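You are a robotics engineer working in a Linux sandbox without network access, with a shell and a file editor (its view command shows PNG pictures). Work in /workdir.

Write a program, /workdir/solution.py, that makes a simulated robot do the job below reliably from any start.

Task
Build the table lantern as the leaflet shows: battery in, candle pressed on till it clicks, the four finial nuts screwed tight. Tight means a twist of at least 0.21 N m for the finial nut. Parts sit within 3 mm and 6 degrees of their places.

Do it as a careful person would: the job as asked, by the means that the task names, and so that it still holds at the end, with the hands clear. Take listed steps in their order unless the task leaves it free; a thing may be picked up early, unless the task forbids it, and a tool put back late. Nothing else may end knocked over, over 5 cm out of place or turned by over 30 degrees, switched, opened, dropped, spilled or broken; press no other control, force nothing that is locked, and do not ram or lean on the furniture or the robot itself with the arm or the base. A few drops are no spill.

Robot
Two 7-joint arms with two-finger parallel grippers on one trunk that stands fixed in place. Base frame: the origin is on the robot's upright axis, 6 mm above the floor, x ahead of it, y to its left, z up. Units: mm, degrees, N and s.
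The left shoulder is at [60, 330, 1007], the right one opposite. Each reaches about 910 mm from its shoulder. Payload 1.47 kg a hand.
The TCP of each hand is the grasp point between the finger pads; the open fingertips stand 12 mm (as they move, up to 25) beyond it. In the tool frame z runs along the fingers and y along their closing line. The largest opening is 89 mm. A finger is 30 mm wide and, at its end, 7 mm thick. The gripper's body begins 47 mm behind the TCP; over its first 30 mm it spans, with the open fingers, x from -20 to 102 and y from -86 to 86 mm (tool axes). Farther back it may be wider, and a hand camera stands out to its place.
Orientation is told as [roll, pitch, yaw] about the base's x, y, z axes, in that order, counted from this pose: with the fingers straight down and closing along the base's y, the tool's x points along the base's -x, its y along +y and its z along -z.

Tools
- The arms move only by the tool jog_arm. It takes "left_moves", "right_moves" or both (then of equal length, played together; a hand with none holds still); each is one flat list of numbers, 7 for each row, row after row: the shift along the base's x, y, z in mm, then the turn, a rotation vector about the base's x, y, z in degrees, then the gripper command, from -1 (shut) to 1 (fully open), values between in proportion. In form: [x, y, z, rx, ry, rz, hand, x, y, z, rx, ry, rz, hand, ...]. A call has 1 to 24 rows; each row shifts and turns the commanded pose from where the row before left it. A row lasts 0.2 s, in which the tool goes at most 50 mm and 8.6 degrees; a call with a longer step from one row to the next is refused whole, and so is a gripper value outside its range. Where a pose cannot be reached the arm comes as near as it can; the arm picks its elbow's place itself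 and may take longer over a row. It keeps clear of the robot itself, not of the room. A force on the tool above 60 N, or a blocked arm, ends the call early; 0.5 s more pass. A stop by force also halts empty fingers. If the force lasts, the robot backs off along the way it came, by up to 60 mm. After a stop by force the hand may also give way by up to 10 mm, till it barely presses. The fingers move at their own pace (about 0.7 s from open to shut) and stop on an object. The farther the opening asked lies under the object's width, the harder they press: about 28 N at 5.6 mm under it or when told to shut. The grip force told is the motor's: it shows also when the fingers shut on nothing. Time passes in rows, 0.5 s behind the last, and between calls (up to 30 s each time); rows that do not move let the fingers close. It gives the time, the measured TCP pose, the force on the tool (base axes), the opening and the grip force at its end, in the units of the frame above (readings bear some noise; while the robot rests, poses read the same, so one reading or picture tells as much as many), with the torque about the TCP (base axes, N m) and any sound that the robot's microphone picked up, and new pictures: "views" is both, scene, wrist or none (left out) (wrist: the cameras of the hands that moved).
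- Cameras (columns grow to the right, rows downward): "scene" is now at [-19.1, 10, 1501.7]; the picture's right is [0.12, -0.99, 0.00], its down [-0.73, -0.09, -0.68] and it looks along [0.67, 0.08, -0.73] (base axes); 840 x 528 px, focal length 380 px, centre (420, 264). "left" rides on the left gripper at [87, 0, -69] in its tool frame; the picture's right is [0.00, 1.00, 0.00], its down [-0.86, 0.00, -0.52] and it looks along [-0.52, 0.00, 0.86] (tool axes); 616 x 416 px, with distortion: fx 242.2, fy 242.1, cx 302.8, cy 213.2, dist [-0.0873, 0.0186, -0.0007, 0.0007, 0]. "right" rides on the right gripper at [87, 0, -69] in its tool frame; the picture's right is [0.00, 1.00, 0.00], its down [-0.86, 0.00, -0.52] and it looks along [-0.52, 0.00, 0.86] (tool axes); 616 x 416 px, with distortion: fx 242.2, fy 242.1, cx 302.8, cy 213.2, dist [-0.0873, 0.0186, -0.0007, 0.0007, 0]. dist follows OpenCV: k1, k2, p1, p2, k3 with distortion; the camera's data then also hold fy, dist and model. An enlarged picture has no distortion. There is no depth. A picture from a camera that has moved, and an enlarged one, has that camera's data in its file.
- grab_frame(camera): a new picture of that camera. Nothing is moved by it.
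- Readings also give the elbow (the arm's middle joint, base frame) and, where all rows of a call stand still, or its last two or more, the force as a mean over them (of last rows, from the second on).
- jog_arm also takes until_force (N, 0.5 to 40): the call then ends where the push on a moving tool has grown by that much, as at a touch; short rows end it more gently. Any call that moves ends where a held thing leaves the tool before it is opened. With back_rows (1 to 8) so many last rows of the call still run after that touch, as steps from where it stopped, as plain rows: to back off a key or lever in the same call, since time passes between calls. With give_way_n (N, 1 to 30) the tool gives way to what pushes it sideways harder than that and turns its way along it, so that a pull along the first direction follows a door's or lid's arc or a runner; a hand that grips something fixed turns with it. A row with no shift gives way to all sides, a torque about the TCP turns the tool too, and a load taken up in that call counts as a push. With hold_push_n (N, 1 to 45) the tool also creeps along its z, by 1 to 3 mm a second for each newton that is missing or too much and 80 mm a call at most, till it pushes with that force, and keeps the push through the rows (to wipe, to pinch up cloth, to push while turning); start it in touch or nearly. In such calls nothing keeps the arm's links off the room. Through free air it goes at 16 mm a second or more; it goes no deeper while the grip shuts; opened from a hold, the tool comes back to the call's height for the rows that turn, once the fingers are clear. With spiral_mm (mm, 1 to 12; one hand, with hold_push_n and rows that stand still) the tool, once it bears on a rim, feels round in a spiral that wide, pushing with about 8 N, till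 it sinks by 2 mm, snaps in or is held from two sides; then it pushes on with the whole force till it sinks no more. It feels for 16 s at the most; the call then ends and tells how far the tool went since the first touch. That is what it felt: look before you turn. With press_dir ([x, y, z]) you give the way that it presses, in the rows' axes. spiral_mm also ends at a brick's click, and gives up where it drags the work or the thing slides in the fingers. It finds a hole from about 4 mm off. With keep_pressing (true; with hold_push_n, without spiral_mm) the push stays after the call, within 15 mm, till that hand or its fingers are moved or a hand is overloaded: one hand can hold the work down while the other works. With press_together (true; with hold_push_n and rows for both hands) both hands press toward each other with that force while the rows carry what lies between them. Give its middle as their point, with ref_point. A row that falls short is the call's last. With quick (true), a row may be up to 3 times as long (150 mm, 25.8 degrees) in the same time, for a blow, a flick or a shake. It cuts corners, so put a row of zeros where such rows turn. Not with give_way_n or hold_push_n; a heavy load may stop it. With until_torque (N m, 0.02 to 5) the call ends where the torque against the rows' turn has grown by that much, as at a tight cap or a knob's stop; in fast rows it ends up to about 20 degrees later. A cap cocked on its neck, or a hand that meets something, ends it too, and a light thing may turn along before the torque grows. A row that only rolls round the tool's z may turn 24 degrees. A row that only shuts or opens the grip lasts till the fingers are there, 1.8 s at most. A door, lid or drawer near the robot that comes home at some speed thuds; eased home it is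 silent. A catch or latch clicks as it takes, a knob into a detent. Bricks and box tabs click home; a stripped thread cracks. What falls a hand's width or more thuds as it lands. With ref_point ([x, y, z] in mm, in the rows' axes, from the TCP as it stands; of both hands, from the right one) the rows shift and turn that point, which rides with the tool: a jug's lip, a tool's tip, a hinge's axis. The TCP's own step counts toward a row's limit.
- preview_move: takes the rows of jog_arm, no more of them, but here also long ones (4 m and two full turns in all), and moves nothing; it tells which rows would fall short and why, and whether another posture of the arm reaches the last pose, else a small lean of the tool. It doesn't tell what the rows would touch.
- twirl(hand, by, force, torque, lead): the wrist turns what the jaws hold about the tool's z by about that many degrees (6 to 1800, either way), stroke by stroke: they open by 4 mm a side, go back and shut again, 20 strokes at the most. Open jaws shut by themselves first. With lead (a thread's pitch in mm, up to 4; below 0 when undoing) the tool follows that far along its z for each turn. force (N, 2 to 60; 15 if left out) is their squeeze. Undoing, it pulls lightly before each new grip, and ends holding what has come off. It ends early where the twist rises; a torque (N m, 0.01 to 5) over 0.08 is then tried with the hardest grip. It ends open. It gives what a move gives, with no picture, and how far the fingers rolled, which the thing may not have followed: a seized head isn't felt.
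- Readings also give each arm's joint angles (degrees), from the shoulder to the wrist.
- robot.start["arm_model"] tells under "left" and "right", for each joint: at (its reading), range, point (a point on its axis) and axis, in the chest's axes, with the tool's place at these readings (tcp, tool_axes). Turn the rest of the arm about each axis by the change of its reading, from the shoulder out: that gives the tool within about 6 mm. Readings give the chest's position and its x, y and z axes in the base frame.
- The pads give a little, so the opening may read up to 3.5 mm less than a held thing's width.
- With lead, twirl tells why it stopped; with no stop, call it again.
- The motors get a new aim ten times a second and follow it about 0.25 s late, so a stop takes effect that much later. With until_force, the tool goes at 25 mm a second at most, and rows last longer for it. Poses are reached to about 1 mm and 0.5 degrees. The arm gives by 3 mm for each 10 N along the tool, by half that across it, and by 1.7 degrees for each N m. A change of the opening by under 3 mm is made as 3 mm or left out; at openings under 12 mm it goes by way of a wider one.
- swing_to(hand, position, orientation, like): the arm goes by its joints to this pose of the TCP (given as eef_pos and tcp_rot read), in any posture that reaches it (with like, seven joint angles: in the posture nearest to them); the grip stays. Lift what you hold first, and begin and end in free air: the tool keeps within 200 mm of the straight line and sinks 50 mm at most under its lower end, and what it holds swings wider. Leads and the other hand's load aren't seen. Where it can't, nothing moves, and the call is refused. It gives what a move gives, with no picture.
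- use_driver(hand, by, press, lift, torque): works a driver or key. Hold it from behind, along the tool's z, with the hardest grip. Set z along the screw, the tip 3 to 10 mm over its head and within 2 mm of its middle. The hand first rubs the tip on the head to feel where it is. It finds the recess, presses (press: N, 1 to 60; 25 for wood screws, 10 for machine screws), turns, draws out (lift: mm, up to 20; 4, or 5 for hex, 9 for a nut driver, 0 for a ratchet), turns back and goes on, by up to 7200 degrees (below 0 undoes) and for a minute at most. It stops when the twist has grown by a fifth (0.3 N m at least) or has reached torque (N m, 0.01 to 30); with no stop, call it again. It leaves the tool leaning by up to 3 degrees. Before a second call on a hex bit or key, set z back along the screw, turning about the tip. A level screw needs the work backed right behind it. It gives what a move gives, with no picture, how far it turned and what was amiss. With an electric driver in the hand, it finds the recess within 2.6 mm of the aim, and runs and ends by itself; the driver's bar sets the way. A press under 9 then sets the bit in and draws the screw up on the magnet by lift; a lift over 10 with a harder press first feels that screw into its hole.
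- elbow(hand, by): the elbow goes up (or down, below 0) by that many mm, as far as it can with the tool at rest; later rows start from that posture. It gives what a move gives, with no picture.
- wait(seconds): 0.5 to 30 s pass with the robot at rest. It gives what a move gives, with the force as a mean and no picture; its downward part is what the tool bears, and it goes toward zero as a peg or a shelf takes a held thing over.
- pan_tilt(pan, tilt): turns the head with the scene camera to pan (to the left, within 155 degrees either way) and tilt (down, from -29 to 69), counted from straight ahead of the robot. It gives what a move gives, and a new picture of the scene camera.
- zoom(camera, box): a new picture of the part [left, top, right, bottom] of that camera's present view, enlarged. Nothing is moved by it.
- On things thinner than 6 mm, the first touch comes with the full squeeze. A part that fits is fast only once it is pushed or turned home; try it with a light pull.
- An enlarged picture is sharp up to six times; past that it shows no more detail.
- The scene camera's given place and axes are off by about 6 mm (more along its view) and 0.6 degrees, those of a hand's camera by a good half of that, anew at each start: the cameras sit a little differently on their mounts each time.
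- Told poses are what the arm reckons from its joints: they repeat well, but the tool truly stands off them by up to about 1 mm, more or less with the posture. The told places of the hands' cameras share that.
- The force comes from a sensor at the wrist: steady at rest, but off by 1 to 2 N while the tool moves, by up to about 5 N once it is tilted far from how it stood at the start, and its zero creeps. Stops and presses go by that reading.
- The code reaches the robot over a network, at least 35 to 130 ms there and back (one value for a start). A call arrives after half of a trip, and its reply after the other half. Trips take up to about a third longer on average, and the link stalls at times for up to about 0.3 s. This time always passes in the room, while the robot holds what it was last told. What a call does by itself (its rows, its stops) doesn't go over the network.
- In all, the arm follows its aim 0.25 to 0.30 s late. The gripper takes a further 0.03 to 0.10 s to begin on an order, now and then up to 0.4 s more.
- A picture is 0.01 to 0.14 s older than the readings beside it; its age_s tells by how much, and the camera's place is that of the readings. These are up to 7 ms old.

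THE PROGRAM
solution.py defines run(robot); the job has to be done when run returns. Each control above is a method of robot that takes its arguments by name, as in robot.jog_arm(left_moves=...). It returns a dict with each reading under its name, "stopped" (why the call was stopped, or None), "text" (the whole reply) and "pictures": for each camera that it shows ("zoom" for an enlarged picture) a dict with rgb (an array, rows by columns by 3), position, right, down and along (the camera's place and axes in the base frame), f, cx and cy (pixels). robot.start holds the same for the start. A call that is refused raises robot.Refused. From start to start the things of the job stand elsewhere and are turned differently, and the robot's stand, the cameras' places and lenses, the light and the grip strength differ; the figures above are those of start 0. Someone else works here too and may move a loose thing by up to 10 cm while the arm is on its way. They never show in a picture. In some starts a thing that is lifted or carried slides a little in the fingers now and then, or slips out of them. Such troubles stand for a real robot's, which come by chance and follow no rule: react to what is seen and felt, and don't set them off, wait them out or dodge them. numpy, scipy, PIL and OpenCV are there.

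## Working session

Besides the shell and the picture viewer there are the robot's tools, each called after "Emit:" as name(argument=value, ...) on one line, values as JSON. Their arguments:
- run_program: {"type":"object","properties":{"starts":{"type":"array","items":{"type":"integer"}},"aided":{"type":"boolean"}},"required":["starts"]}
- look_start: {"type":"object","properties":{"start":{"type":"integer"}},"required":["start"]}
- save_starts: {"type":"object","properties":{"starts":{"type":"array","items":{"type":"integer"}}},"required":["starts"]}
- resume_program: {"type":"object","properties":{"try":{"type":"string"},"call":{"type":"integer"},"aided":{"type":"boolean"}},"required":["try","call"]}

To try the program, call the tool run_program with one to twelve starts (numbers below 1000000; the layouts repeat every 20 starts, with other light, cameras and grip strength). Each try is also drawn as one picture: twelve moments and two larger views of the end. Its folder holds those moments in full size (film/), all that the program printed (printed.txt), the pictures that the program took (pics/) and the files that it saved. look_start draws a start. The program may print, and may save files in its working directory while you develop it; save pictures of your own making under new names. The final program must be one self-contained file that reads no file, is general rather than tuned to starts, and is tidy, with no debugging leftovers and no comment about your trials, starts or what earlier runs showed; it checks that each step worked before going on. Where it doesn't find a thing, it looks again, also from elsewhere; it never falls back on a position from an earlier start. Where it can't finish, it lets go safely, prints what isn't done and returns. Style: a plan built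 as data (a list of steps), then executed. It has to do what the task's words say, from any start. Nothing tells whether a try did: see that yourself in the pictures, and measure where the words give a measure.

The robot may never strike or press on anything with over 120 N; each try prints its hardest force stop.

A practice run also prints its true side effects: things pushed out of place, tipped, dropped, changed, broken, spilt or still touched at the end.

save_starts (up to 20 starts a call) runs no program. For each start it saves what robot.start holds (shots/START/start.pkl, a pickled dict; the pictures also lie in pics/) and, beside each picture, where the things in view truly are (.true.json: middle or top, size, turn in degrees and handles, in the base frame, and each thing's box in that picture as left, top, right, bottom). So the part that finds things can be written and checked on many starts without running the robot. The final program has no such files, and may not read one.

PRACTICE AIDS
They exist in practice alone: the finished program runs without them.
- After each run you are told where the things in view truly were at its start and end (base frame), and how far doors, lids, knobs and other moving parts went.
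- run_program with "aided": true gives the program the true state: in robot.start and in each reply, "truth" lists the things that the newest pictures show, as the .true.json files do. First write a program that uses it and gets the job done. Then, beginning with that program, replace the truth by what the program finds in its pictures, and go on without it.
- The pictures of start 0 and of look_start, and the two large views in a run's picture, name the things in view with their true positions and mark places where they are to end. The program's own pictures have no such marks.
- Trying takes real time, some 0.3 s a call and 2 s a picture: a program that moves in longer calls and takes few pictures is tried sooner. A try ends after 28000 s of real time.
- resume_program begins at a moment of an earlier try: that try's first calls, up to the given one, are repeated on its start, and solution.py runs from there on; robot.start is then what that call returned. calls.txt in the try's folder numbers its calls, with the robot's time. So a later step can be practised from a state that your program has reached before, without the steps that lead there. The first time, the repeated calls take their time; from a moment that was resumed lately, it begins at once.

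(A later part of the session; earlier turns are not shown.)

View /tmp/m.png

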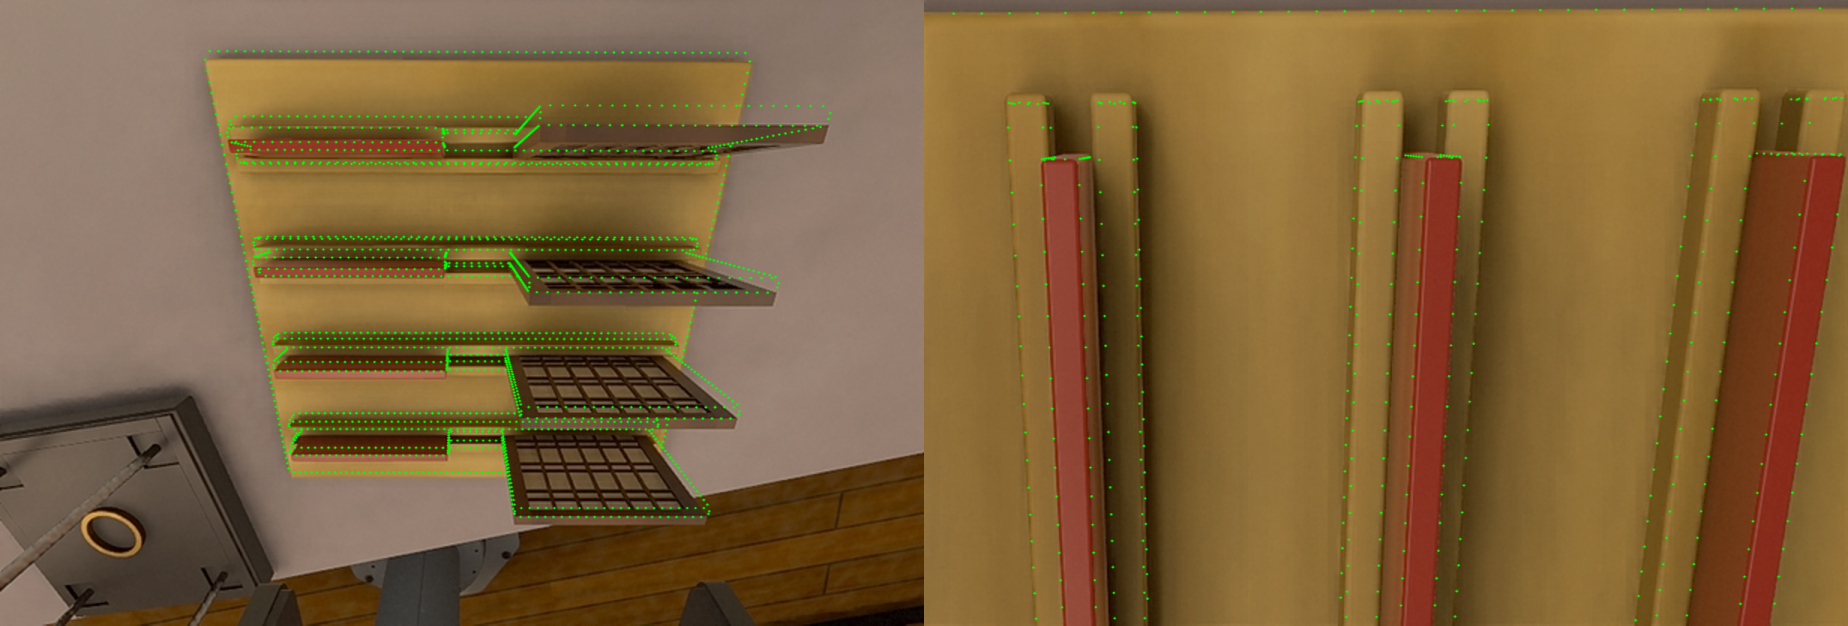

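```bash
cd /workdir; ls -la . dev dev/src runs; cat dev/src/00_head.py dev/src/10_geometry.py dev/src/30_vision.py
```

```text
.:
total 36
drwxr-xr-x  7 agent agent 4096 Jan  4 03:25 .
drwxr-xr-x 22 root  root  4096 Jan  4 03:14 ..
drwxr-xr-x  3 agent agent 4096 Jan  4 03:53 dev
drwxr-xr-x  2 agent agent 4096 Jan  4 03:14 pics
drwxr-xr-x 11 agent agent 4096 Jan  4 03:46 runs
drwxr-xr-x 22 agent agent 4096 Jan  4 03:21 shots
-rw-r--r--  1 agent agent 7387 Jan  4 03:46 solution.py
drwxr-xr-x  3 agent agent 4096 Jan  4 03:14 start0

dev:
total 68
drwxr-xr-x 3 agent agent 4096 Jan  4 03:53 .
drwxr-xr-x 7 agent agent 4096 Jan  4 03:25 ..
-rw-r--r-- 1 agent agent 1171 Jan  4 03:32 e1.py
-rw-r--r-- 1 agent agent 1946 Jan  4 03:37 e2.py
-rw-r--r-- 1 agent agent 2421 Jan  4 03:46 e3.py
-rw-r--r-- 1 agent agent 4966 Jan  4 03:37 explib.py
-rw-r--r-- 1 agent agent 1016 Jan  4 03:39 grip_draw.py
-rw-r--r-- 1 agent agent 2897 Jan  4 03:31 kin.py
-rw-r--r-- 1 agent agent 3115 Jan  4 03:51 lib.py
-rw-r--r-- 1 agent agent 1246 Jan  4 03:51 m_base.py
-rw-r--r-- 1 agent agent 2199 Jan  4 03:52 m_parts.py
-rw-r--r-- 1 agent agent 3505 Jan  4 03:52 m_parts2.py
-rw-r--r-- 1 agent agent 1141 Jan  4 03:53 m_rack.py
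-rw-r--r-- 1 agent agent  848 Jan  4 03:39 mont.py
drwxr-xr-x 2 agent agent 4096 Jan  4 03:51 src
-rw-r--r-- 1 agent agent  672 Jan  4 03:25 util.py

dev/src:
total 32
drwxr-xr-x 2 agent agent  4096 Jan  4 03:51 .
drwxr-xr-x 3 agent agent  4096 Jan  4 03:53 ..
-rw-r--r-- 1 agent agent   444 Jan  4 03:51 00_head.py
-rw-r--r-- 1 agent agent  7989 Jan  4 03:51 10_geometry.py
-rw-r--r-- 1 agent agent 11401 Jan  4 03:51 30_vision.py

runs:
total 44
drwxr-xr-x 11 agent agent 4096 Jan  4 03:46 .
drwxr-xr-x  7 agent agent 4096 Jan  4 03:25 ..
drwxr-xr-x  3 agent agent 4096 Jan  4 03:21 002_start1
drwxr-xr-x  4 agent agent 4096 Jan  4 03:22 003_start7
drwxr-xr-x  4 agent agent 4096 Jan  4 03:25 004_start7
drwxr-xr-x  4 agent agent 4096 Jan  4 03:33 005_start7
drwxr-xr-x  4 agent agent 4096 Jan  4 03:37 006_start7
drwxr-xr-x  4 agent agent 4096 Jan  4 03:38 007_start7
drwxr-xr-x  4 agent agent 4096 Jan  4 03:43 008_start7
drwxr-xr-x  4 agent agent 4096 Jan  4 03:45 009_start7
drwxr-xr-x  4 agent agent 4096 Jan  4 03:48 010_start7
"""Builds the table lantern of the leaflet.

Every part is found by fitting its shape to the edges in the cameras' pictures. The job is a list of
steps (PLAN); each step is checked by sight and touch before the next one begins.
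"""
import itertools
from dataclasses import dataclass

import cv2
import numpy as np
from numpy.linalg import inv, norm
from scipy.spatial.transform import Rotation

CORNERS = [(1, 1), (1, -1), (-1, -1), (-1, 1)]


# ---------------------------------------------------------------- poses (4 x 4, mm and degrees)

UP = np.array([0.0, 0.0, 1.0])


def shift(x=0.0, y=0.0, z=0.0):
    pose = np.eye(4)
    pose[:3, 3] = x, y, z
    return pose


def turn(x=0.0, y=0.0, z=0.0):
    pose = np.eye(4)
    pose[:3, :3] = Rotation.from_rotvec([x, y, z], degrees=True).as_matrix()
    return pose


def from_vector(vector):
    return shift(*vector[:3]) @ turn(*vector[3:])


def to_vector(pose):
    return np.r_[pose[:3, 3], Rotation.from_matrix(pose[:3, :3]).as_rotvec(degrees=True)]


def upright(x, y, z, yaw=0.0):
    return shift(x, y, z) @ turn(z=yaw)


def carry(pose, points):
    return np.asarray(points, float) @ pose[:3, :3].T + pose[:3, 3]


def yaw_of(pose):
    return np.degrees(np.arctan2(pose[1, 0], pose[0, 0]))


def tilt_of(pose):
    return np.degrees(np.arccos(np.clip(pose[2, 2], -1, 1)))


def wrap(angle, period=360.0):
    return (angle + period / 2) % period - period / 2


def step_between(start, end):
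    """The shift and the rotation vector, in the base's axes, that lead from one pose to another."""
    rotation = Rotation.from_matrix(end[:3, :3] @ start[:3, :3].T)
    return np.r_[end[:3, 3] - start[:3, 3], rotation.as_rotvec(degrees=True)]


def stepped(pose, step):
    moved = turn(*step[3:]) @ pose
    moved[:3, 3] = pose[:3, 3] + step[:3]
    return moved


class Unknown:
    """A pose under estimation, with a prior of six standard deviations along its own axes."""

    def __init__(self, pose=None, spread=(0,) * 6):
        self.pose = np.eye(4) if pose is None else pose.copy()
        self.prior = self.pose.copy()
        self.spread = np.array(spread, float)

    def expect(self, spread, pose=None):
        Unknown.__init__(self, self.pose if pose is None else pose, spread)
        return self


# ---------------------------------------------------------------- shapes: edges to look for, solids that hide them

class Shape:
    def __init__(self, pitch=3.0):
        self.pitch = pitch
        self.edges = np.zeros((0, 7))
        self.cones, self.boxes, self.drums = [], [], []

    def _add(self, points, tangents, weight):
        self.edges = np.r_[self.edges, np.c_[points, tangents, np.full(len(points), weight)]]
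        return self

    def _along(self, a, b):
        length = np.linalg.norm(b - a)
        count = max(2, round(length / self.pitch))
        margin = min(0.25, 1.0 / length)
        shares = margin + (1 - 2 * margin) * (np.arange(count) + 0.5) / count
        return a + shares[:, None] * (b - a), np.tile((b - a) / length, (count, 1))

    def line(self, a, b, weight=1.0):
        return self._add(*self._along(np.array(a, float), np.array(b, float)), weight)

    def loop(self, corners, weight=1.0):
        for a, b in zip(corners, corners[1:] + corners[:1]):
            self.line(a, b, weight)
        return self

    def rectangle(self, length, width, z, x=0.0, y=0.0, weight=1.0):
        return self.loop([(x + i * length / 2, y + j * width / 2, z) for i, j in CORNERS], weight)

    def ring(self, radius, z, x=0.0, y=0.0, weight=1.0):
        count = max(14, round(2 * np.pi * radius / self.pitch))
        angles = 2 * np.pi * np.arange(count) / count
        cos, sin = np.cos(angles), np.sin(angles)
        return self._add(np.c_[x + radius * cos, y + radius * sin, np.full(count, z)], np.c_[-sin, cos, 0 * cos], weight)

    def solid(self, low, high):
        self.boxes.append((np.array(low, float), np.array(high, float)))
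        return self

    def block(self, length, width, bottom, top, x=0.0, y=0.0, foot=0.5):
        self.rectangle(length, width, top, x, y).rectangle(length, width, bottom, x, y, foot)
        for i, j in CORNERS:
            self.line((x + i * length / 2, y + j * width / 2, bottom), (x + i * length / 2, y + j * width / 2, top))
        return self.solid((x - length / 2, y - width / 2, bottom), (x + length / 2, y + width / 2, top))

    def lathe(self, profile, x=0.0, y=0.0):
        """A turned body from (radius, height, weight of the edge there) rows, bottom to top."""
        for radius, z, weight in profile:
            if weight:
                self.ring(radius, z, x, y, weight)
        for (r0, z0, _), (r1, z1, _) in zip(profile, profile[1:]):
            if z1 > z0:
                self.cones.append((x, y, r0, z0, r1, z1))
                shares = np.linspace(0, 1, 2 if r0 == r1 else 4)
                for s, t in zip(shares, shares[1:]):
                    self.drums.append((x, y, r0 + (r1 - r0) * (s if r1 > r0 else t), z0 + (z1 - z0) * s, z0 + (z1 - z0) * t))
        return self

    def outline(self, eye):
        """Rows of point, tangent and weight: the fixed edges, and the round sides' outlines as seen from eye."""
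        rows = [self.edges]
        for x, y, r0, z0, r1, z1 in self.cones:
            cosine = (r0 + (r1 - r0) / (z1 - z0) * (eye[2] - z0)) / max(np.hypot(eye[0] - x, eye[1] - y), 1e-6)
            if abs(cosine) < 0.95 and z1 - z0 > 2.5:
                for side in (-1, 1):
                    angle = np.arctan2(eye[1] - y, eye[0] - x) + side * np.arccos(cosine)
                    out = np.array([np.cos(angle), np.sin(angle), 0.0])
                    points, tangents = self._along(r0 * out + (x, y, z0), r1 * out + (x, y, z1))
                    rows.append(np.c_[points, tangents, np.ones(len(points))])
        return np.concatenate(rows)

    def hides(self, points, eye, grow):
        """Which of the points are hidden from eye by the solids, each made larger by grow."""
        rays = eye - points
        rays[np.abs(rays) < 1e-9] = 1e-9
        hidden = np.zeros(len(points), bool)
        for low, high in self.boxes:
            a, b = (low - grow - points) / rays, (high + grow - points) / rays
            hidden |= np.maximum(np.minimum(a, b).max(1), 0) < np.minimum(np.maximum(a, b).min(1), 1)
        flat = (rays[:, :2] ** 2).sum(1)
        for x, y, radius, bottom, top in self.drums:
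            off = points[:, :2] - (x, y)
            middle = -(off * rays[:, :2]).sum(1) / flat
            half = np.sqrt(np.maximum(middle ** 2 - ((off ** 2).sum(1) - (radius + grow) ** 2) / flat, 0))
            a, b = (bottom - grow - points[:, 2]) / rays[:, 2], (top + grow - points[:, 2]) / rays[:, 2]
            enter = np.maximum(np.maximum(np.minimum(a, b), middle - half), 0)
            hidden |= enter < np.minimum(np.minimum(np.maximum(a, b), middle + half), 1)
        return hidden

    def gaps(self, points):
        """Each point's distance from the solids."""
        gaps = np.full(len(points), np.inf)
        for low, high in self.boxes:
            gaps = np.minimum(gaps, np.linalg.norm(np.maximum(np.maximum(low - points, points - high), 0), axis=1))
        for x, y, radius, bottom, top in self.drums:
            across = np.maximum(np.hypot(points[:, 0] - x, points[:, 1] - y) - radius, 0)
            gaps = np.minimum(gaps, np.hypot(across, np.maximum(np.maximum(bottom - points[:, 2], points[:, 2] - top), 0)))
        return gaps

    def bounds(self):
        lows = [low for low, _ in self.boxes] + [(x - r, y - r, z) for x, y, r, z, _ in self.drums]
        highs = [high for _, high in self.boxes] + [(x + r, y + r, z) for x, y, r, _, z in self.drums]
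        return np.min(lows, 0), np.max(highs, 0)

    def corners(self):
        return np.array(list(itertools.product(*zip(*self.bounds()))))


class Body(Unknown):
    """A shape at a pose in the base frame."""

    def __init__(self, shape, pose=None, spread=(0,) * 6):
        super().__init__(pose, spread)
        self.shape = shape

    @property
    def place(self):
        return self.pose[:3, 3]

    def corners(self):
        return carry(self.pose, self.shape.corners())

    def gaps(self, points):
        return self.shape.gaps(carry(inv(self.pose), points))

    def hides(self, points, eye, grow):
        back = inv(self.pose)
        return self.shape.hides(carry(back, points), carry(back, eye), grow)
# ---------------------------------------------------------------- seeing: edge search and edge fit

class View:
    """An enlarged (undistorted) picture. Its true pose is told pose, then mount error, then the arm's sag."""

    def __init__(self, picture, mount, screens=()):
        self.told = camera_pose(picture)
        self.mount, self.sag, self.screens = mount, Unknown(), list(screens)
        self.focal = picture["f"]
        self.centre = np.array([picture["cx"], picture["cy"]]) - 0.5
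        self.rgb = np.asarray(picture["rgb"])
        self.size = np.array(self.rgb.shape[1::-1])
        self.tones = np.log(self.rgb.astype(np.float32) + 30)
        smooth = cv2.GaussianBlur(self.tones, (0, 0), 1.0)
        self.grain = max(0.0025, float(np.median(norm(smooth[:, 2:] - smooth[:, :-2], axis=2))) / 2)
        self._maps = {}

    @property
    def pose(self):
        return self.told @ self.mount.pose @ self.sag.pose

    def pixels(self, points):
        seen = carry(inv(self.pose), points)
        return self.centre + self.focal * seen[..., :2] / np.maximum(seen[..., 2:], 1.0)

    def scale(self, point):
        """Pixels for each mm at this point."""
        return self.focal / max(carry(inv(self.pose), point)[2], 30.0)

    def inside(self, pixels, margin=3):
        return ((pixels > margin) & (pixels < self.size - 1 - margin)).all(-1)

    def normals(self, points, tangents):
        along = self.pixels(points + 0.1 * tangents) - self.pixels(points)
        return along[:, ::-1] * (1, -1) / np.maximum(norm(along, axis=1, keepdims=True), 1e-9)

    def visible(self, body, others=(), framed=True):
        """The body's edge rows, in its own frame, that nothing known hides."""
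        eye = self.pose[:3, 3]
        own_eye = carry(inv(body.pose), eye)
        rows = body.shape.outline(own_eye)
        rows = rows[(rows[:, 6] > 0) & ~body.shape.hides(rows[:, :3], own_eye, -0.25)]
        if framed:
            rows = rows[self.inside(self.pixels(carry(body.pose, rows[:, :3])))]
        points = carry(body.pose, rows[:, :3])
        hidden = np.zeros(len(rows), bool)
        for other in others:
            if other is not body:
                hidden |= other.hides(points, eye, -0.25)
        for screen in self.screens:
            hidden |= screen.hides(points, eye, 0.0)
        return rows[~hidden]

    def edges_near(self, points, tangents, reach):
        """Along each point's normal: the normal, and the places and strengths of the four strongest edges."""
        centres, normals = self.pixels(points), self.normals(points, tangents)
        offsets = np.arange(-np.ceil(reach) - 3, np.ceil(reach) + 3.1, 0.5, dtype=np.float32)
        profile = 0
        for side in (-2.4, -1.2, 0, 1.2, 2.4):
            spots = (centres + side * normals[:, ::-1] * (1, -1))[:, None] + offsets[:, None] * normals[:, None]
            profile = profile + cv2.remap(self.rgb.astype(np.float32), spots.astype(np.float32), None,
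                                          cv2.INTER_LINEAR, borderMode=cv2.BORDER_REPLICATE) / 5
        profile = cv2.GaussianBlur(profile, (9, 1), 1.5)
        level = (profile[:, 2:] + profile[:, :-2]) / 2 + 30
        slope = norm(profile[:, 2:] - profile[:, :-2], axis=2)
        before, here, after = slope[:, :-2], slope[:, 1:-1], slope[:, 2:]
        contrast = np.where((here > before) & (here >= after), here / level.mean(2)[:, 1:-1], 0)
        places = offsets[2:-2] + 0.25 * (before - after) / np.minimum(before - 2 * here + after, -1e-9)
        best = np.argsort(-contrast, axis=1)[:, :4]
        contrast, places = np.take_along_axis(contrast, best, 1), np.take_along_axis(places, best, 1)
        strength = contrast ** 2 / (contrast ** 2 + (4 * self.grain) ** 2)
        strength *= np.sqrt(contrast / np.maximum(contrast[:, :1], 1e-9))
        return normals, (normals * centres).sum(1, keepdims=True) + places, strength

    def edge_maps(self, slack):
        """For twelve directions of the normal: how clear an edge lies within slack pixels."""
        slack = int(np.clip(round(slack), 1, 12))
        if slack not in self._maps:
            smooth = cv2.GaussianBlur(self.tones, (0, 0), 1.0)
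            across, down = (cv2.Sobel(smooth, -1, *order, scale=1 / 8) for order in ((1, 0), (0, 1)))
            xx, xy, yy = (cv2.GaussianBlur((a * b).sum(2), (0, 0), 1.0)
                          for a, b in ((across, across), (across, down), (down, down)))
            energy = xx + yy + (4 * self.grain) ** 2
            disc = cv2.getStructuringElement(cv2.MORPH_ELLIPSE, (2 * slack - 1,) * 2)
            maps = []
            for angle in np.arange(12) * np.pi / 6:
                match = np.maximum(((xx - yy) * np.cos(angle) + 2 * xy * np.sin(angle)) / energy, 0) ** 3
                maps.append(cv2.GaussianBlur(cv2.dilate(match.astype(np.float32), disc), (0, 0), 0.5 * slack))
            self._maps[slack] = np.array(maps)
        return self._maps[slack]

    def colour(self, points):
        """The median colour at those of the points that are in the picture, or None."""
        pixels = self.pixels(points)
        pixels = np.round(pixels[self.inside(pixels, 0)]).astype(int)
        return np.median(self.rgb[pixels[:, 1], pixels[:, 0]], 0) if len(pixels) else None


def camera_pose(picture):
    pose = shift(*picture["position"])
    pose[:3, :3] = Rotation.from_matrix(np.c_[picture["right"], picture["down"], picture["along"]]).as_matrix()
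    return pose


def search(view, shape, poses, radius, pitch, others=(), keep=4):
    """The best matches, as (score, pose), among the given poses shifted level by up to radius."""
    tile = min(radius, 25.0)
    steps = np.arange(-np.floor(tile / pitch), np.floor(tile / pitch) + 1) * pitch
    shifts = np.array([(x, y, 0) for x in steps for y in steps])
    count = int(np.ceil((radius - tile) / (2 * tile)))
    tiles = [2 * tile * np.array([i, j, 0]) for i in range(-count, count + 1) for j in range(-count, count + 1)]
    maps = view.edge_maps(0.7 * pitch * view.scale(poses[0][:3, 3]))
    matches = []
    for pose, corner in itertools.product(poses, tiles):
        body = Body(shape, shift(*corner) @ pose)
        if norm(corner) > radius + 1.4 * tile or not view.inside(view.pixels(body.corners().mean(0)), -60):
            continue
        whole = view.visible(body, framed=False)
        rows = view.visible(body, others, framed=False) if others else whole
        if len(rows) < 8:
            continue
        full = max(rows[:, 6].sum(), 0.5 * whole[:, 6].sum()) / rows[:, 6].sum()
        rows = rows[::1 + len(rows) // 160]
        points = carry(body.pose, rows[:, :3])
        normals = view.normals(points, rows[:, 3:6] @ body.pose[:3, :3].T)
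        bins = np.round(np.arctan2(normals[:, 1], normals[:, 0]) * 12 / np.pi).astype(int) % 12
        pixels = view.pixels(points + shifts[:, None])
        framed = view.inside(pixels, 0)
        columns, lines = np.moveaxis(np.round(pixels * framed[..., None]).astype(int), -1, 0)
        scores = np.where(framed, maps[bins, lines, columns], 0.25) @ rows[:, 6] / rows[:, 6].sum() / full
        for index in np.argsort(-scores)[:6]:
            matches.append((scores[index], shift(*shifts[index]) @ body.pose))
    best = []
    for score, pose in sorted(matches, key=lambda match: -match[0]):
        apart = (norm(carry(pose, shape.corners()) - carry(other, shape.corners()), axis=1).max() for _, other in best)
        if all(distance > 3 * pitch for distance in apart):
            best.append((score, pose))
            if len(best) == keep:
                break
    return best


def lever(points):
    """How points move for each mm and degree of a small step of their frame."""
    moves = np.zeros((len(points), 3, 6))
    moves[:, :, :3] = np.eye(3)
    moves[:, :, 3:] = np.radians(np.cross(np.eye(3), points[:, None]).transpose(0, 2, 1))
    return moves


def fit(views, bodies, others=(), slack=3.0):
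    """Adjusts every Unknown with a spread (bodies, mounts, sags) till the bodies' edges lie on the pictures'."""
    unknowns = {id(u): u for u in [*bodies, *(v.mount for v in views), *(v.sag for v in views)] if u.spread.any()}
    slots = {key: slice(6 * i, 6 * i + 6) for i, key in enumerate(unknowns)}
    spread = np.maximum(np.concatenate([u.spread for u in unknowns.values()]), 1e-5)
    for share in (1, 0.55, 0.3, 0.15, 0.08, 0):
        sightings = []
        for view, body in itertools.product(views, bodies):
            rows = view.visible(body, [*bodies, *others])
            if len(rows) >= 4:
                points = carry(body.pose, rows[:, :3])
                blur = max(0.8, share * slack * view.scale(points.mean(0)))
                found = view.edges_near(points, rows[:, 3:6] @ body.pose[:3, :3].T, min(2.5 * blur, 40))
                sightings.append((view, body, rows, blur, *found))
        for _ in range(4):
            matrix = np.diag(spread ** -2)
            vector = -np.concatenate([to_vector(inv(u.prior) @ u.pose) for u in unknowns.values()]) / spread ** 2
            for view, body, rows, blur, normals, places, strength in sightings:
                relative = inv(view.pose) @ body.pose
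                seen = carry(relative, rows[:, :3])
                flat = seen[:, :2] / seen[:, 2:]
                misses = places - (normals * (view.centre + view.focal * flat)).sum(1, keepdims=True)
                likely = strength * np.exp(-0.5 * (misses / blur) ** 2)
                likely /= likely.sum(1, keepdims=True) + 0.15
                miss = (likely * misses).sum(1) / np.maximum(likely.sum(1), 1e-9)
                weight = rows[:, 6] * likely.sum(1) / (1 + len(rows) / 60) / (0.5 * blur) ** 2
                pull = view.focal / seen[:, 2:] * np.c_[normals, -(normals * flat).sum(1)]
                jacobian = np.zeros((len(rows), len(spread)))
                of_camera = -np.einsum("ni,nij->nj", pull, lever(seen))
                of_body = np.einsum("ni,nij->nj", pull @ relative[:3, :3], lever(rows[:, :3]))
                for unknown, block in ((body, of_body), (view.mount, of_camera), (view.sag, of_camera)):
                    if id(unknown) in slots:
                        jacobian[:, slots[id(unknown)]] = block
                matrix += jacobian.T @ (weight[:, None] * jacobian)
                vector += jacobian.T @ (weight * miss)
            change = np.linalg.solve(matrix, vector)
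            for key, unknown in unknowns.items():
                unknown.pose = unknown.pose @ from_vector(change[slots[key]])


def support(views, body, others=()):
    """The share of the body's visible edges that the pictures confirm (0 where too little of it is in view)."""
    confirmed, expected, whole = 0.0, 0.0, 0.0
    for view in views:
        rows = view.visible(body, others)
        whole = max(whole, view.visible(body, framed=False)[:, 6].sum())
        if len(rows) >= 4:
            points = carry(body.pose, rows[:, :3])
            leeway = max(1.0, 0.35 * view.scale(points.mean(0)))
            normals, places, strength = view.edges_near(points, rows[:, 3:6] @ body.pose[:3, :3].T, 2 * leeway)
            misses = places - (normals * view.pixels(points)).sum(1, keepdims=True)
            confirmed += rows[:, 6] @ (strength * np.exp(-0.5 * (misses / leeway) ** 2)).max(1)
            expected += rows[:, 6].sum()
    return confirmed / max(expected, 0.25 * whole, 1e-9)
```

```bash
cd /workdir; cat dev/explib.py dev/e3.py dev/lib.py
```

```text
import numpy as np, time, json
from PIL import Image
from scipy.spatial.transform import Rotation as Rot
np.set_printoptions(precision=2,suppress=True,linewidth=160)
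DOWN=np.diag([-1.,1.,-1.])
class Arm:
    def __init__(s,m,chest=np.array([0,0,1007.])):
        s.at=np.array(m['at']); s.pt=np.array(m['point'])+chest; s.ax=np.array(m['axis']); s.ax/=np.linalg.norm(s.ax,axis=1)[:,None]
        s.tcp=np.array(m['tcp'])+chest; s.R=np.array(m['tool_axes']).T; s.rng=np.array(m['range'])
    def fk(s,q):
        R=np.eye(3); t=np.zeros(3); pts=[];axs=[]
        for i in range(7):
            p=R@s.pt[i]+t; a=R@s.ax[i]; pts.append(p); axs.append(a)
            Q=Rot.from_rotvec(a*np.radians(q[i]-s.at[i])).as_matrix()
            R=Q@R; t=Q@(t-p)+p
        return R@s.tcp+t,R@s.R,np.array(pts),np.array(axs)
    def ik(s,p,R,q,n=100):
        q=np.array(q,float)
        for _ in range(n):
            P,Q,pts,axs=s.fk(q)
            e=np.r_[p-P,200*Rot.from_matrix(R@Q.T).as_rotvec()]
            if np.linalg.norm(e)<0.05: break
            J=np.r_[np.cross(axs,P-pts).T,200*axs.T]
            dq=np.degrees(J.T@np.linalg.solve(J@J.T+25*np.eye(6),e))
            q=np.clip(q+dq*min(1,10/np.abs(dq).max()),s.rng[:,0],s.rng[:,1])
        return q,np.linalg.norm(e)
def rz(a): return Rot.from_euler('z',a,degrees=True).as_matrix()
def ry(a): return Rot.from_euler('y',a,degrees=True).as_matrix()
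def rx(a): return Rot.from_euler('x',a,degrees=True).as_matrix()
def tool(yaw,lean=0,az=0):
    """yaw: direction of tool x (camera side); lean: fingers lean toward azimuth az"""
    return rz(az)@ry(-lean)@rz(yaw-az)@np.diag([1.,-1.,-1.])
class H:
    def __init__(s,robot,name):
        s.r=robot; s.n=name; s.last=robot.start
        s.arm=Arm(robot.start['arm_model'][name]) if 'arm_model' in robot.start else None
        s.g=1.0; s.sync(robot.start)
    def sync(s,r):
        s.last=r; s.p=np.array(r[s.n+'_eef_pos'],float); s.R=Rot.from_euler('xyz',r[s.n+'_tcp_rot'],degrees=True).as_matrix()@DOWN
    def show(s,tag=''):
        r=s.last;n=s.n
        print(tag,'t',r['t'],r[n+'_eef_pos'],r[n+'_tcp_rot'],'F',r[n+'_contact_force'],'T',r[n+'_wrist_torque'],'w',r[n+'_grip_width'],r[n+'_finger_force'],'stop',r['stopped'], [ (k,v) for k,v in r.items() if 'sound' in k or 'heard' in k])
    def rows(s,p,R=None,g=None,step=45,rstep=8,n=None):
        R=s.R if R is None else R
        if g is not None: s.g=g
        d=np.array(p,float)-s.p; w=np.degrees(Rot.from_matrix(R@s.R.T).as_rotvec())
        n=n or int(max(1,np.ceil(np.linalg.norm(d)/step),np.ceil(np.linalg.norm(w)/rstep)))
        return [[*(d/n),*(w/n),s.g] for _ in range(n)]
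    def jog(s,rows,**kw):
        for i in range(0,len(rows),24):
            r=s.r.jog_arm(**{s.n+'_moves':[float(x) for row in rows[i:i+24] for x in row]},**kw)
            p,R=s.p.copy(),s.R.copy()
            for row in rows[i:i+24]:
                p+=row[:3]; R=Rot.from_rotvec(row[3:6],degrees=True).as_matrix()@R
            s.sync(r)
            if r['stopped'] or 'hold_push_n' in kw: break
            s.p,s.R=p,R
        return r
    def go(s,p,R=None,g=None,step=45,n=None,**kw):
        return s.jog(s.rows(p,R,g,step,n=n),**kw)
    def grip(s,w,**kw):
        s.g=float(np.clip(w/89*2-1,-1,1)); return s.jog([[0,0,0,0,0,0,s.g]],**kw)
    def swing(s,p,R):
        p=np.array(p,float); sg=1 if s.n=='left' else -1
        az=np.degrees(np.arctan2(p[1]-330*sg,p[0]-60)); best=None
        for j7 in (0,-120,120):
            q,e=s.arm.ik(p,R,[-sg*az,20,0,90,0,70,j7])
            if best is None or e<best[1]-0.3: best=(q,e)
        r=s.r.swing_to(hand=s.n,position=list(map(float,p)),orientation=list(map(float,Rot.from_matrix(R@DOWN).as_euler('xyz',degrees=True))),like=list(map(float,best[0])))
        s.sync(r); s.p,s.R=p,R; return r
    def rest(s,t=0.5):
        s.last=s.r.wait(seconds=t); return s.last
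    def pic(s):
        return s.r.grab_frame(camera=s.n)['pictures'][s.n]
def proj(c,P):
    q=np.atleast_2d(P)-c['position']; w=q@c['along']
    x=(q@c['right'])/w; y=(q@c['down'])/w
    if 'dist' in c:
        r2=x*x+y*y; k=1+c['dist'][0]*r2+c['dist'][1]*r2*r2; x=x*k;y=y*k
    return np.c_[c['cx']+c['f']*x, c['cy']+c['f']*y]
def zoomat(robot,cam,c,P,mag):
    u,v=proj(c,P)[0]; h,w=c['rgb'].shape[:2]
    a,b=w/mag/2,h/mag/2
    u=np.clip(u,a,w-a); v=np.clip(v,b,h-b)
    return robot.zoom(camera=cam,box=[float(u-a),float(v-b),float(u+a),float(v+b)])['pictures']['zoom']
def truth(r,name): return [t for t in r['truth'] if t['name']==name]

CAM=np.array([87,0,-69.]); ALONG=np.array([-0.5186,0,0.855])
def aim(P,dist,az,el):
    """tool pose whose camera looks at P from dist, heading az, el degrees below level, upright picture"""
    R=tool(az,90-el+31.2,az)
    return np.array(P,float)-R@ALONG*dist-R@CAM,R
def save(name,c):
    Image.fromarray(c['rgb']).save(name+'.png'); json.dump({k:(v.tolist() if hasattr(v,'tolist') else v) for k,v in c.items() if k!='rgb'},open(name+'.json','w'))
def run(robot):
    L=H(robot,'left'); Rr=H(robot,'right')
    t0=time.time()
    b=truth(robot.start,'lantern base')[0]; c=np.array(b['centre']); zt=b['foot_top_z'][0]; yaw=b['yaw']+90
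    goal=np.array([575,35,0.]); first=True
    for k in range(8):
        b=truth(robot.grab_frame(camera='scene'),'lantern base')[0]; c=np.array(b['centre']); yaw=b['yaw']+90; c[2]=0
        errs={s:(goal+[-52,52*s,0])-(c+rz(yaw)@[-52,52*s,0]) for s in (1,-1)}
        s=max(errs,key=lambda s:np.linalg.norm(errs[s])); e=errs[s]; n=np.linalg.norm(e); print('base',c,yaw,s,e)
        if n<10: break
        e=e*min(1,(n-np.linalg.norm(errs[-s])+45)/n)
        az=0 if s>0 else -15
        R=tool(az,62,az); g=c+rz(yaw)@[-52,52*s,0]+[0,0,zt+68]-R[:,2]*10
        back=rz(az)@[-55,0,15]
        if first: L.swing(g+back+[0,0,140],R); L.grip(35); first=False
        L.go(g+back,R,step=25); L.go(g,step=12,until_force=5); L.show('at')
        L.grip(0); L.show('grip'); L.go(L.p+e,step=10); L.show('drag'); L.grip(35); L.go(L.p+back,step=20)
    L.go(L.p+[0,0,180])
    r=L.rest(); c=truth(robot.grab_frame(camera='scene'),'lantern base')[0]; print(c); c=np.array(c['centre']); c[2]=zt
    print('time',time.time()-t0)
    L.grip(89)
    k=0
    for yaw,lean,az,off in ((0,0,0,(0,0,260)),(90,0,0,(0,0,260)),(-90,0,0,(0,0,260)),(-170,0,0,(-30,0,260)),(-30,40,-30,(-30,20,250)),(-30,75,-30,(-130,75,230))):
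        R=tool(yaw,lean,az)
        L.swing(c+off,R); L.rest(); L.show('view'); cam=L.pic()
        for tag,P,m in (('all',c+[0,0,110],1.6),('low',c+[0,0,28],2.6),('ring',c+[0,0,30],6),('tip',c+[-52,52,180],6)):
            if tag in('ring','tip') and k not in (0,4,5): continue
            z=zoomat(robot,'left',cam,P,m); z['tcp']=L.last['left_eef_pos']; z['rot']=L.last['left_tcp_rot']; save('base%d_%s'%(k,tag),z)
        k+=1
    L.swing([400,400,1100],tool(0))
    sc=robot.grab_frame(camera='scene')['pictures']['scene']
    save('base_scene',zoomat(robot,'scene',sc,c+[0,0,90],4.5))
    sk=truth(robot.start,'skirt board'); m=np.mean([t['centre'] for t in sk],0); y=sk[0]['yaw']+90
    for k,(yaw,off) in enumerate(((90,(0,-40,200)),(0,(-30,-60,200)),(-90,(0,-40,200)))):
        Rr.swing(m+rz(y)@off,tool(y+yaw)); Rr.rest(); cam=Rr.pic()
        save('rack%d_all'%k,zoomat(robot,'right',cam,m+rz(y)@[0,-60,20],1.5))
        save('rack%d_near'%k,zoomat(robot,'right',cam,m+rz(y)@[25,20,0],5))
    print('time',time.time()-t0)
"""dev helper: loads the source pieces as one namespace, plus drawing."""
import glob, json, os
from PIL import Image
_here=os.path.dirname(os.path.abspath(__file__))
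for _f in sorted(glob.glob(_here+'/src/*.py')): exec(compile(open(_f).read(),_f,'exec'))
np.set_printoptions(precision=2,suppress=True,linewidth=170)
def load(path):
    path=path.replace('.png','').replace('.json','')
    c=json.load(open(path+'.json')); c['rgb']=np.array(Image.open(path+'.png').convert('RGB')); return c
def overlay(view,bodies,others=(),k=2,gamma=0.7):
    im=cv2.resize((255*(view.rgb/255.)**gamma).astype(np.uint8),None,fx=k,fy=k,interpolation=cv2.INTER_CUBIC)
    for b in bodies:
        rows=view.visible(b,[*bodies,*others])
        for u,v in view.pixels(carry(b.pose,rows[:,:3])):
            cv2.circle(im,(int(round(((u+.5)*k-.5)*16)),int(round(((v+.5)*k-.5)*16))),18,(0,255,0),-1,cv2.LINE_AA,4)
    return im
def sheet(ims,cols=2,out='/tmp/m.png',scale=1):
    w=max(i.shape[1] for i in ims); h=max(i.shape[0] for i in ims)
    W=np.zeros((h*((len(ims)+cols-1)//cols),w*cols,3),np.uint8)
    for k,i in enumerate(ims): W[(k//cols)*h:(k//cols)*h+i.shape[0],(k%cols)*w:(k%cols)*w+i.shape[1]]=i
    if scale!=1: W=cv2.resize(W,None,fx=scale,fy=scale,interpolation=cv2.INTER_AREA)
    Image.fromarray(W).save(out)
def fit_dims(make,dims,free,views,body,others=(),rounds=6,slack=1.5):
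    """alternates pose fit and dimension fit"""
    dims=dict(dims)
    for it in range(rounds):
        body.shape=make(**dims); fit(views,[body],others,slack=slack if it<2 else 0.7)
        J=[];r=[];w=[]
        for v in views:
            eye=carry(inv(body.pose),v.pose[:3,3]); rows=body.shape.outline(eye); vis=v.visible(body,others)
            keys={tuple(x) for x in vis[:,:3]}; m=np.array([tuple(x) in keys for x in rows[:,:3]])
            if m.sum()<4: continue
            P=carry(body.pose,rows[m,:3]); blur=max(1.0,v.scale(P.mean(0))*slack*0.6**it)
            n,pl,st=v.edges_near(P,rows[m,3:6]@body.pose[:3,:3].T,2.5*blur); px=v.pixels(P)
            mis=pl-(n*px).sum(1,keepdims=True); lk=st*np.exp(-.5*(mis/blur)**2); lk/=lk.sum(1,keepdims=True)+.15
            cols=[]
            for f in free:
                for e in (1e-4,-1e-4):
                    r2=make(**{**dims,f:dims[f]+e}).outline(eye)
                    if len(r2)==len(rows): break
                cols.append((n*(v.pixels(carry(body.pose,r2[m,:3]))-px)).sum(1)/e if len(r2)==len(rows) else np.zeros(m.sum()))
            for k in range(6):
                d=np.zeros(6); d[k]=1e-3
                cols.append((n*(v.pixels(carry(body.pose@from_vector(d),rows[m,:3]))-px)).sum(1)/1e-3*(body.spread[k]>0))
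            J.append(np.array(cols).T); r.append((lk*mis).sum(1)/np.maximum(lk.sum(1),1e-9)); w.append(lk.sum(1))
        J=np.concatenate(J); r=np.concatenate(r); w=np.concatenate(w)
        d=np.linalg.solve(J.T@(w[:,None]*J)+0.5*np.eye(J.shape[1]),J.T@(w*r))
        for f,x in zip(free,d): dims[f]+=float(x)
        body.pose=body.pose@from_vector(d[len(free):])
    body.shape=make(**dims)
    return {k:round(v,2) for k,v in dims.items()}
```

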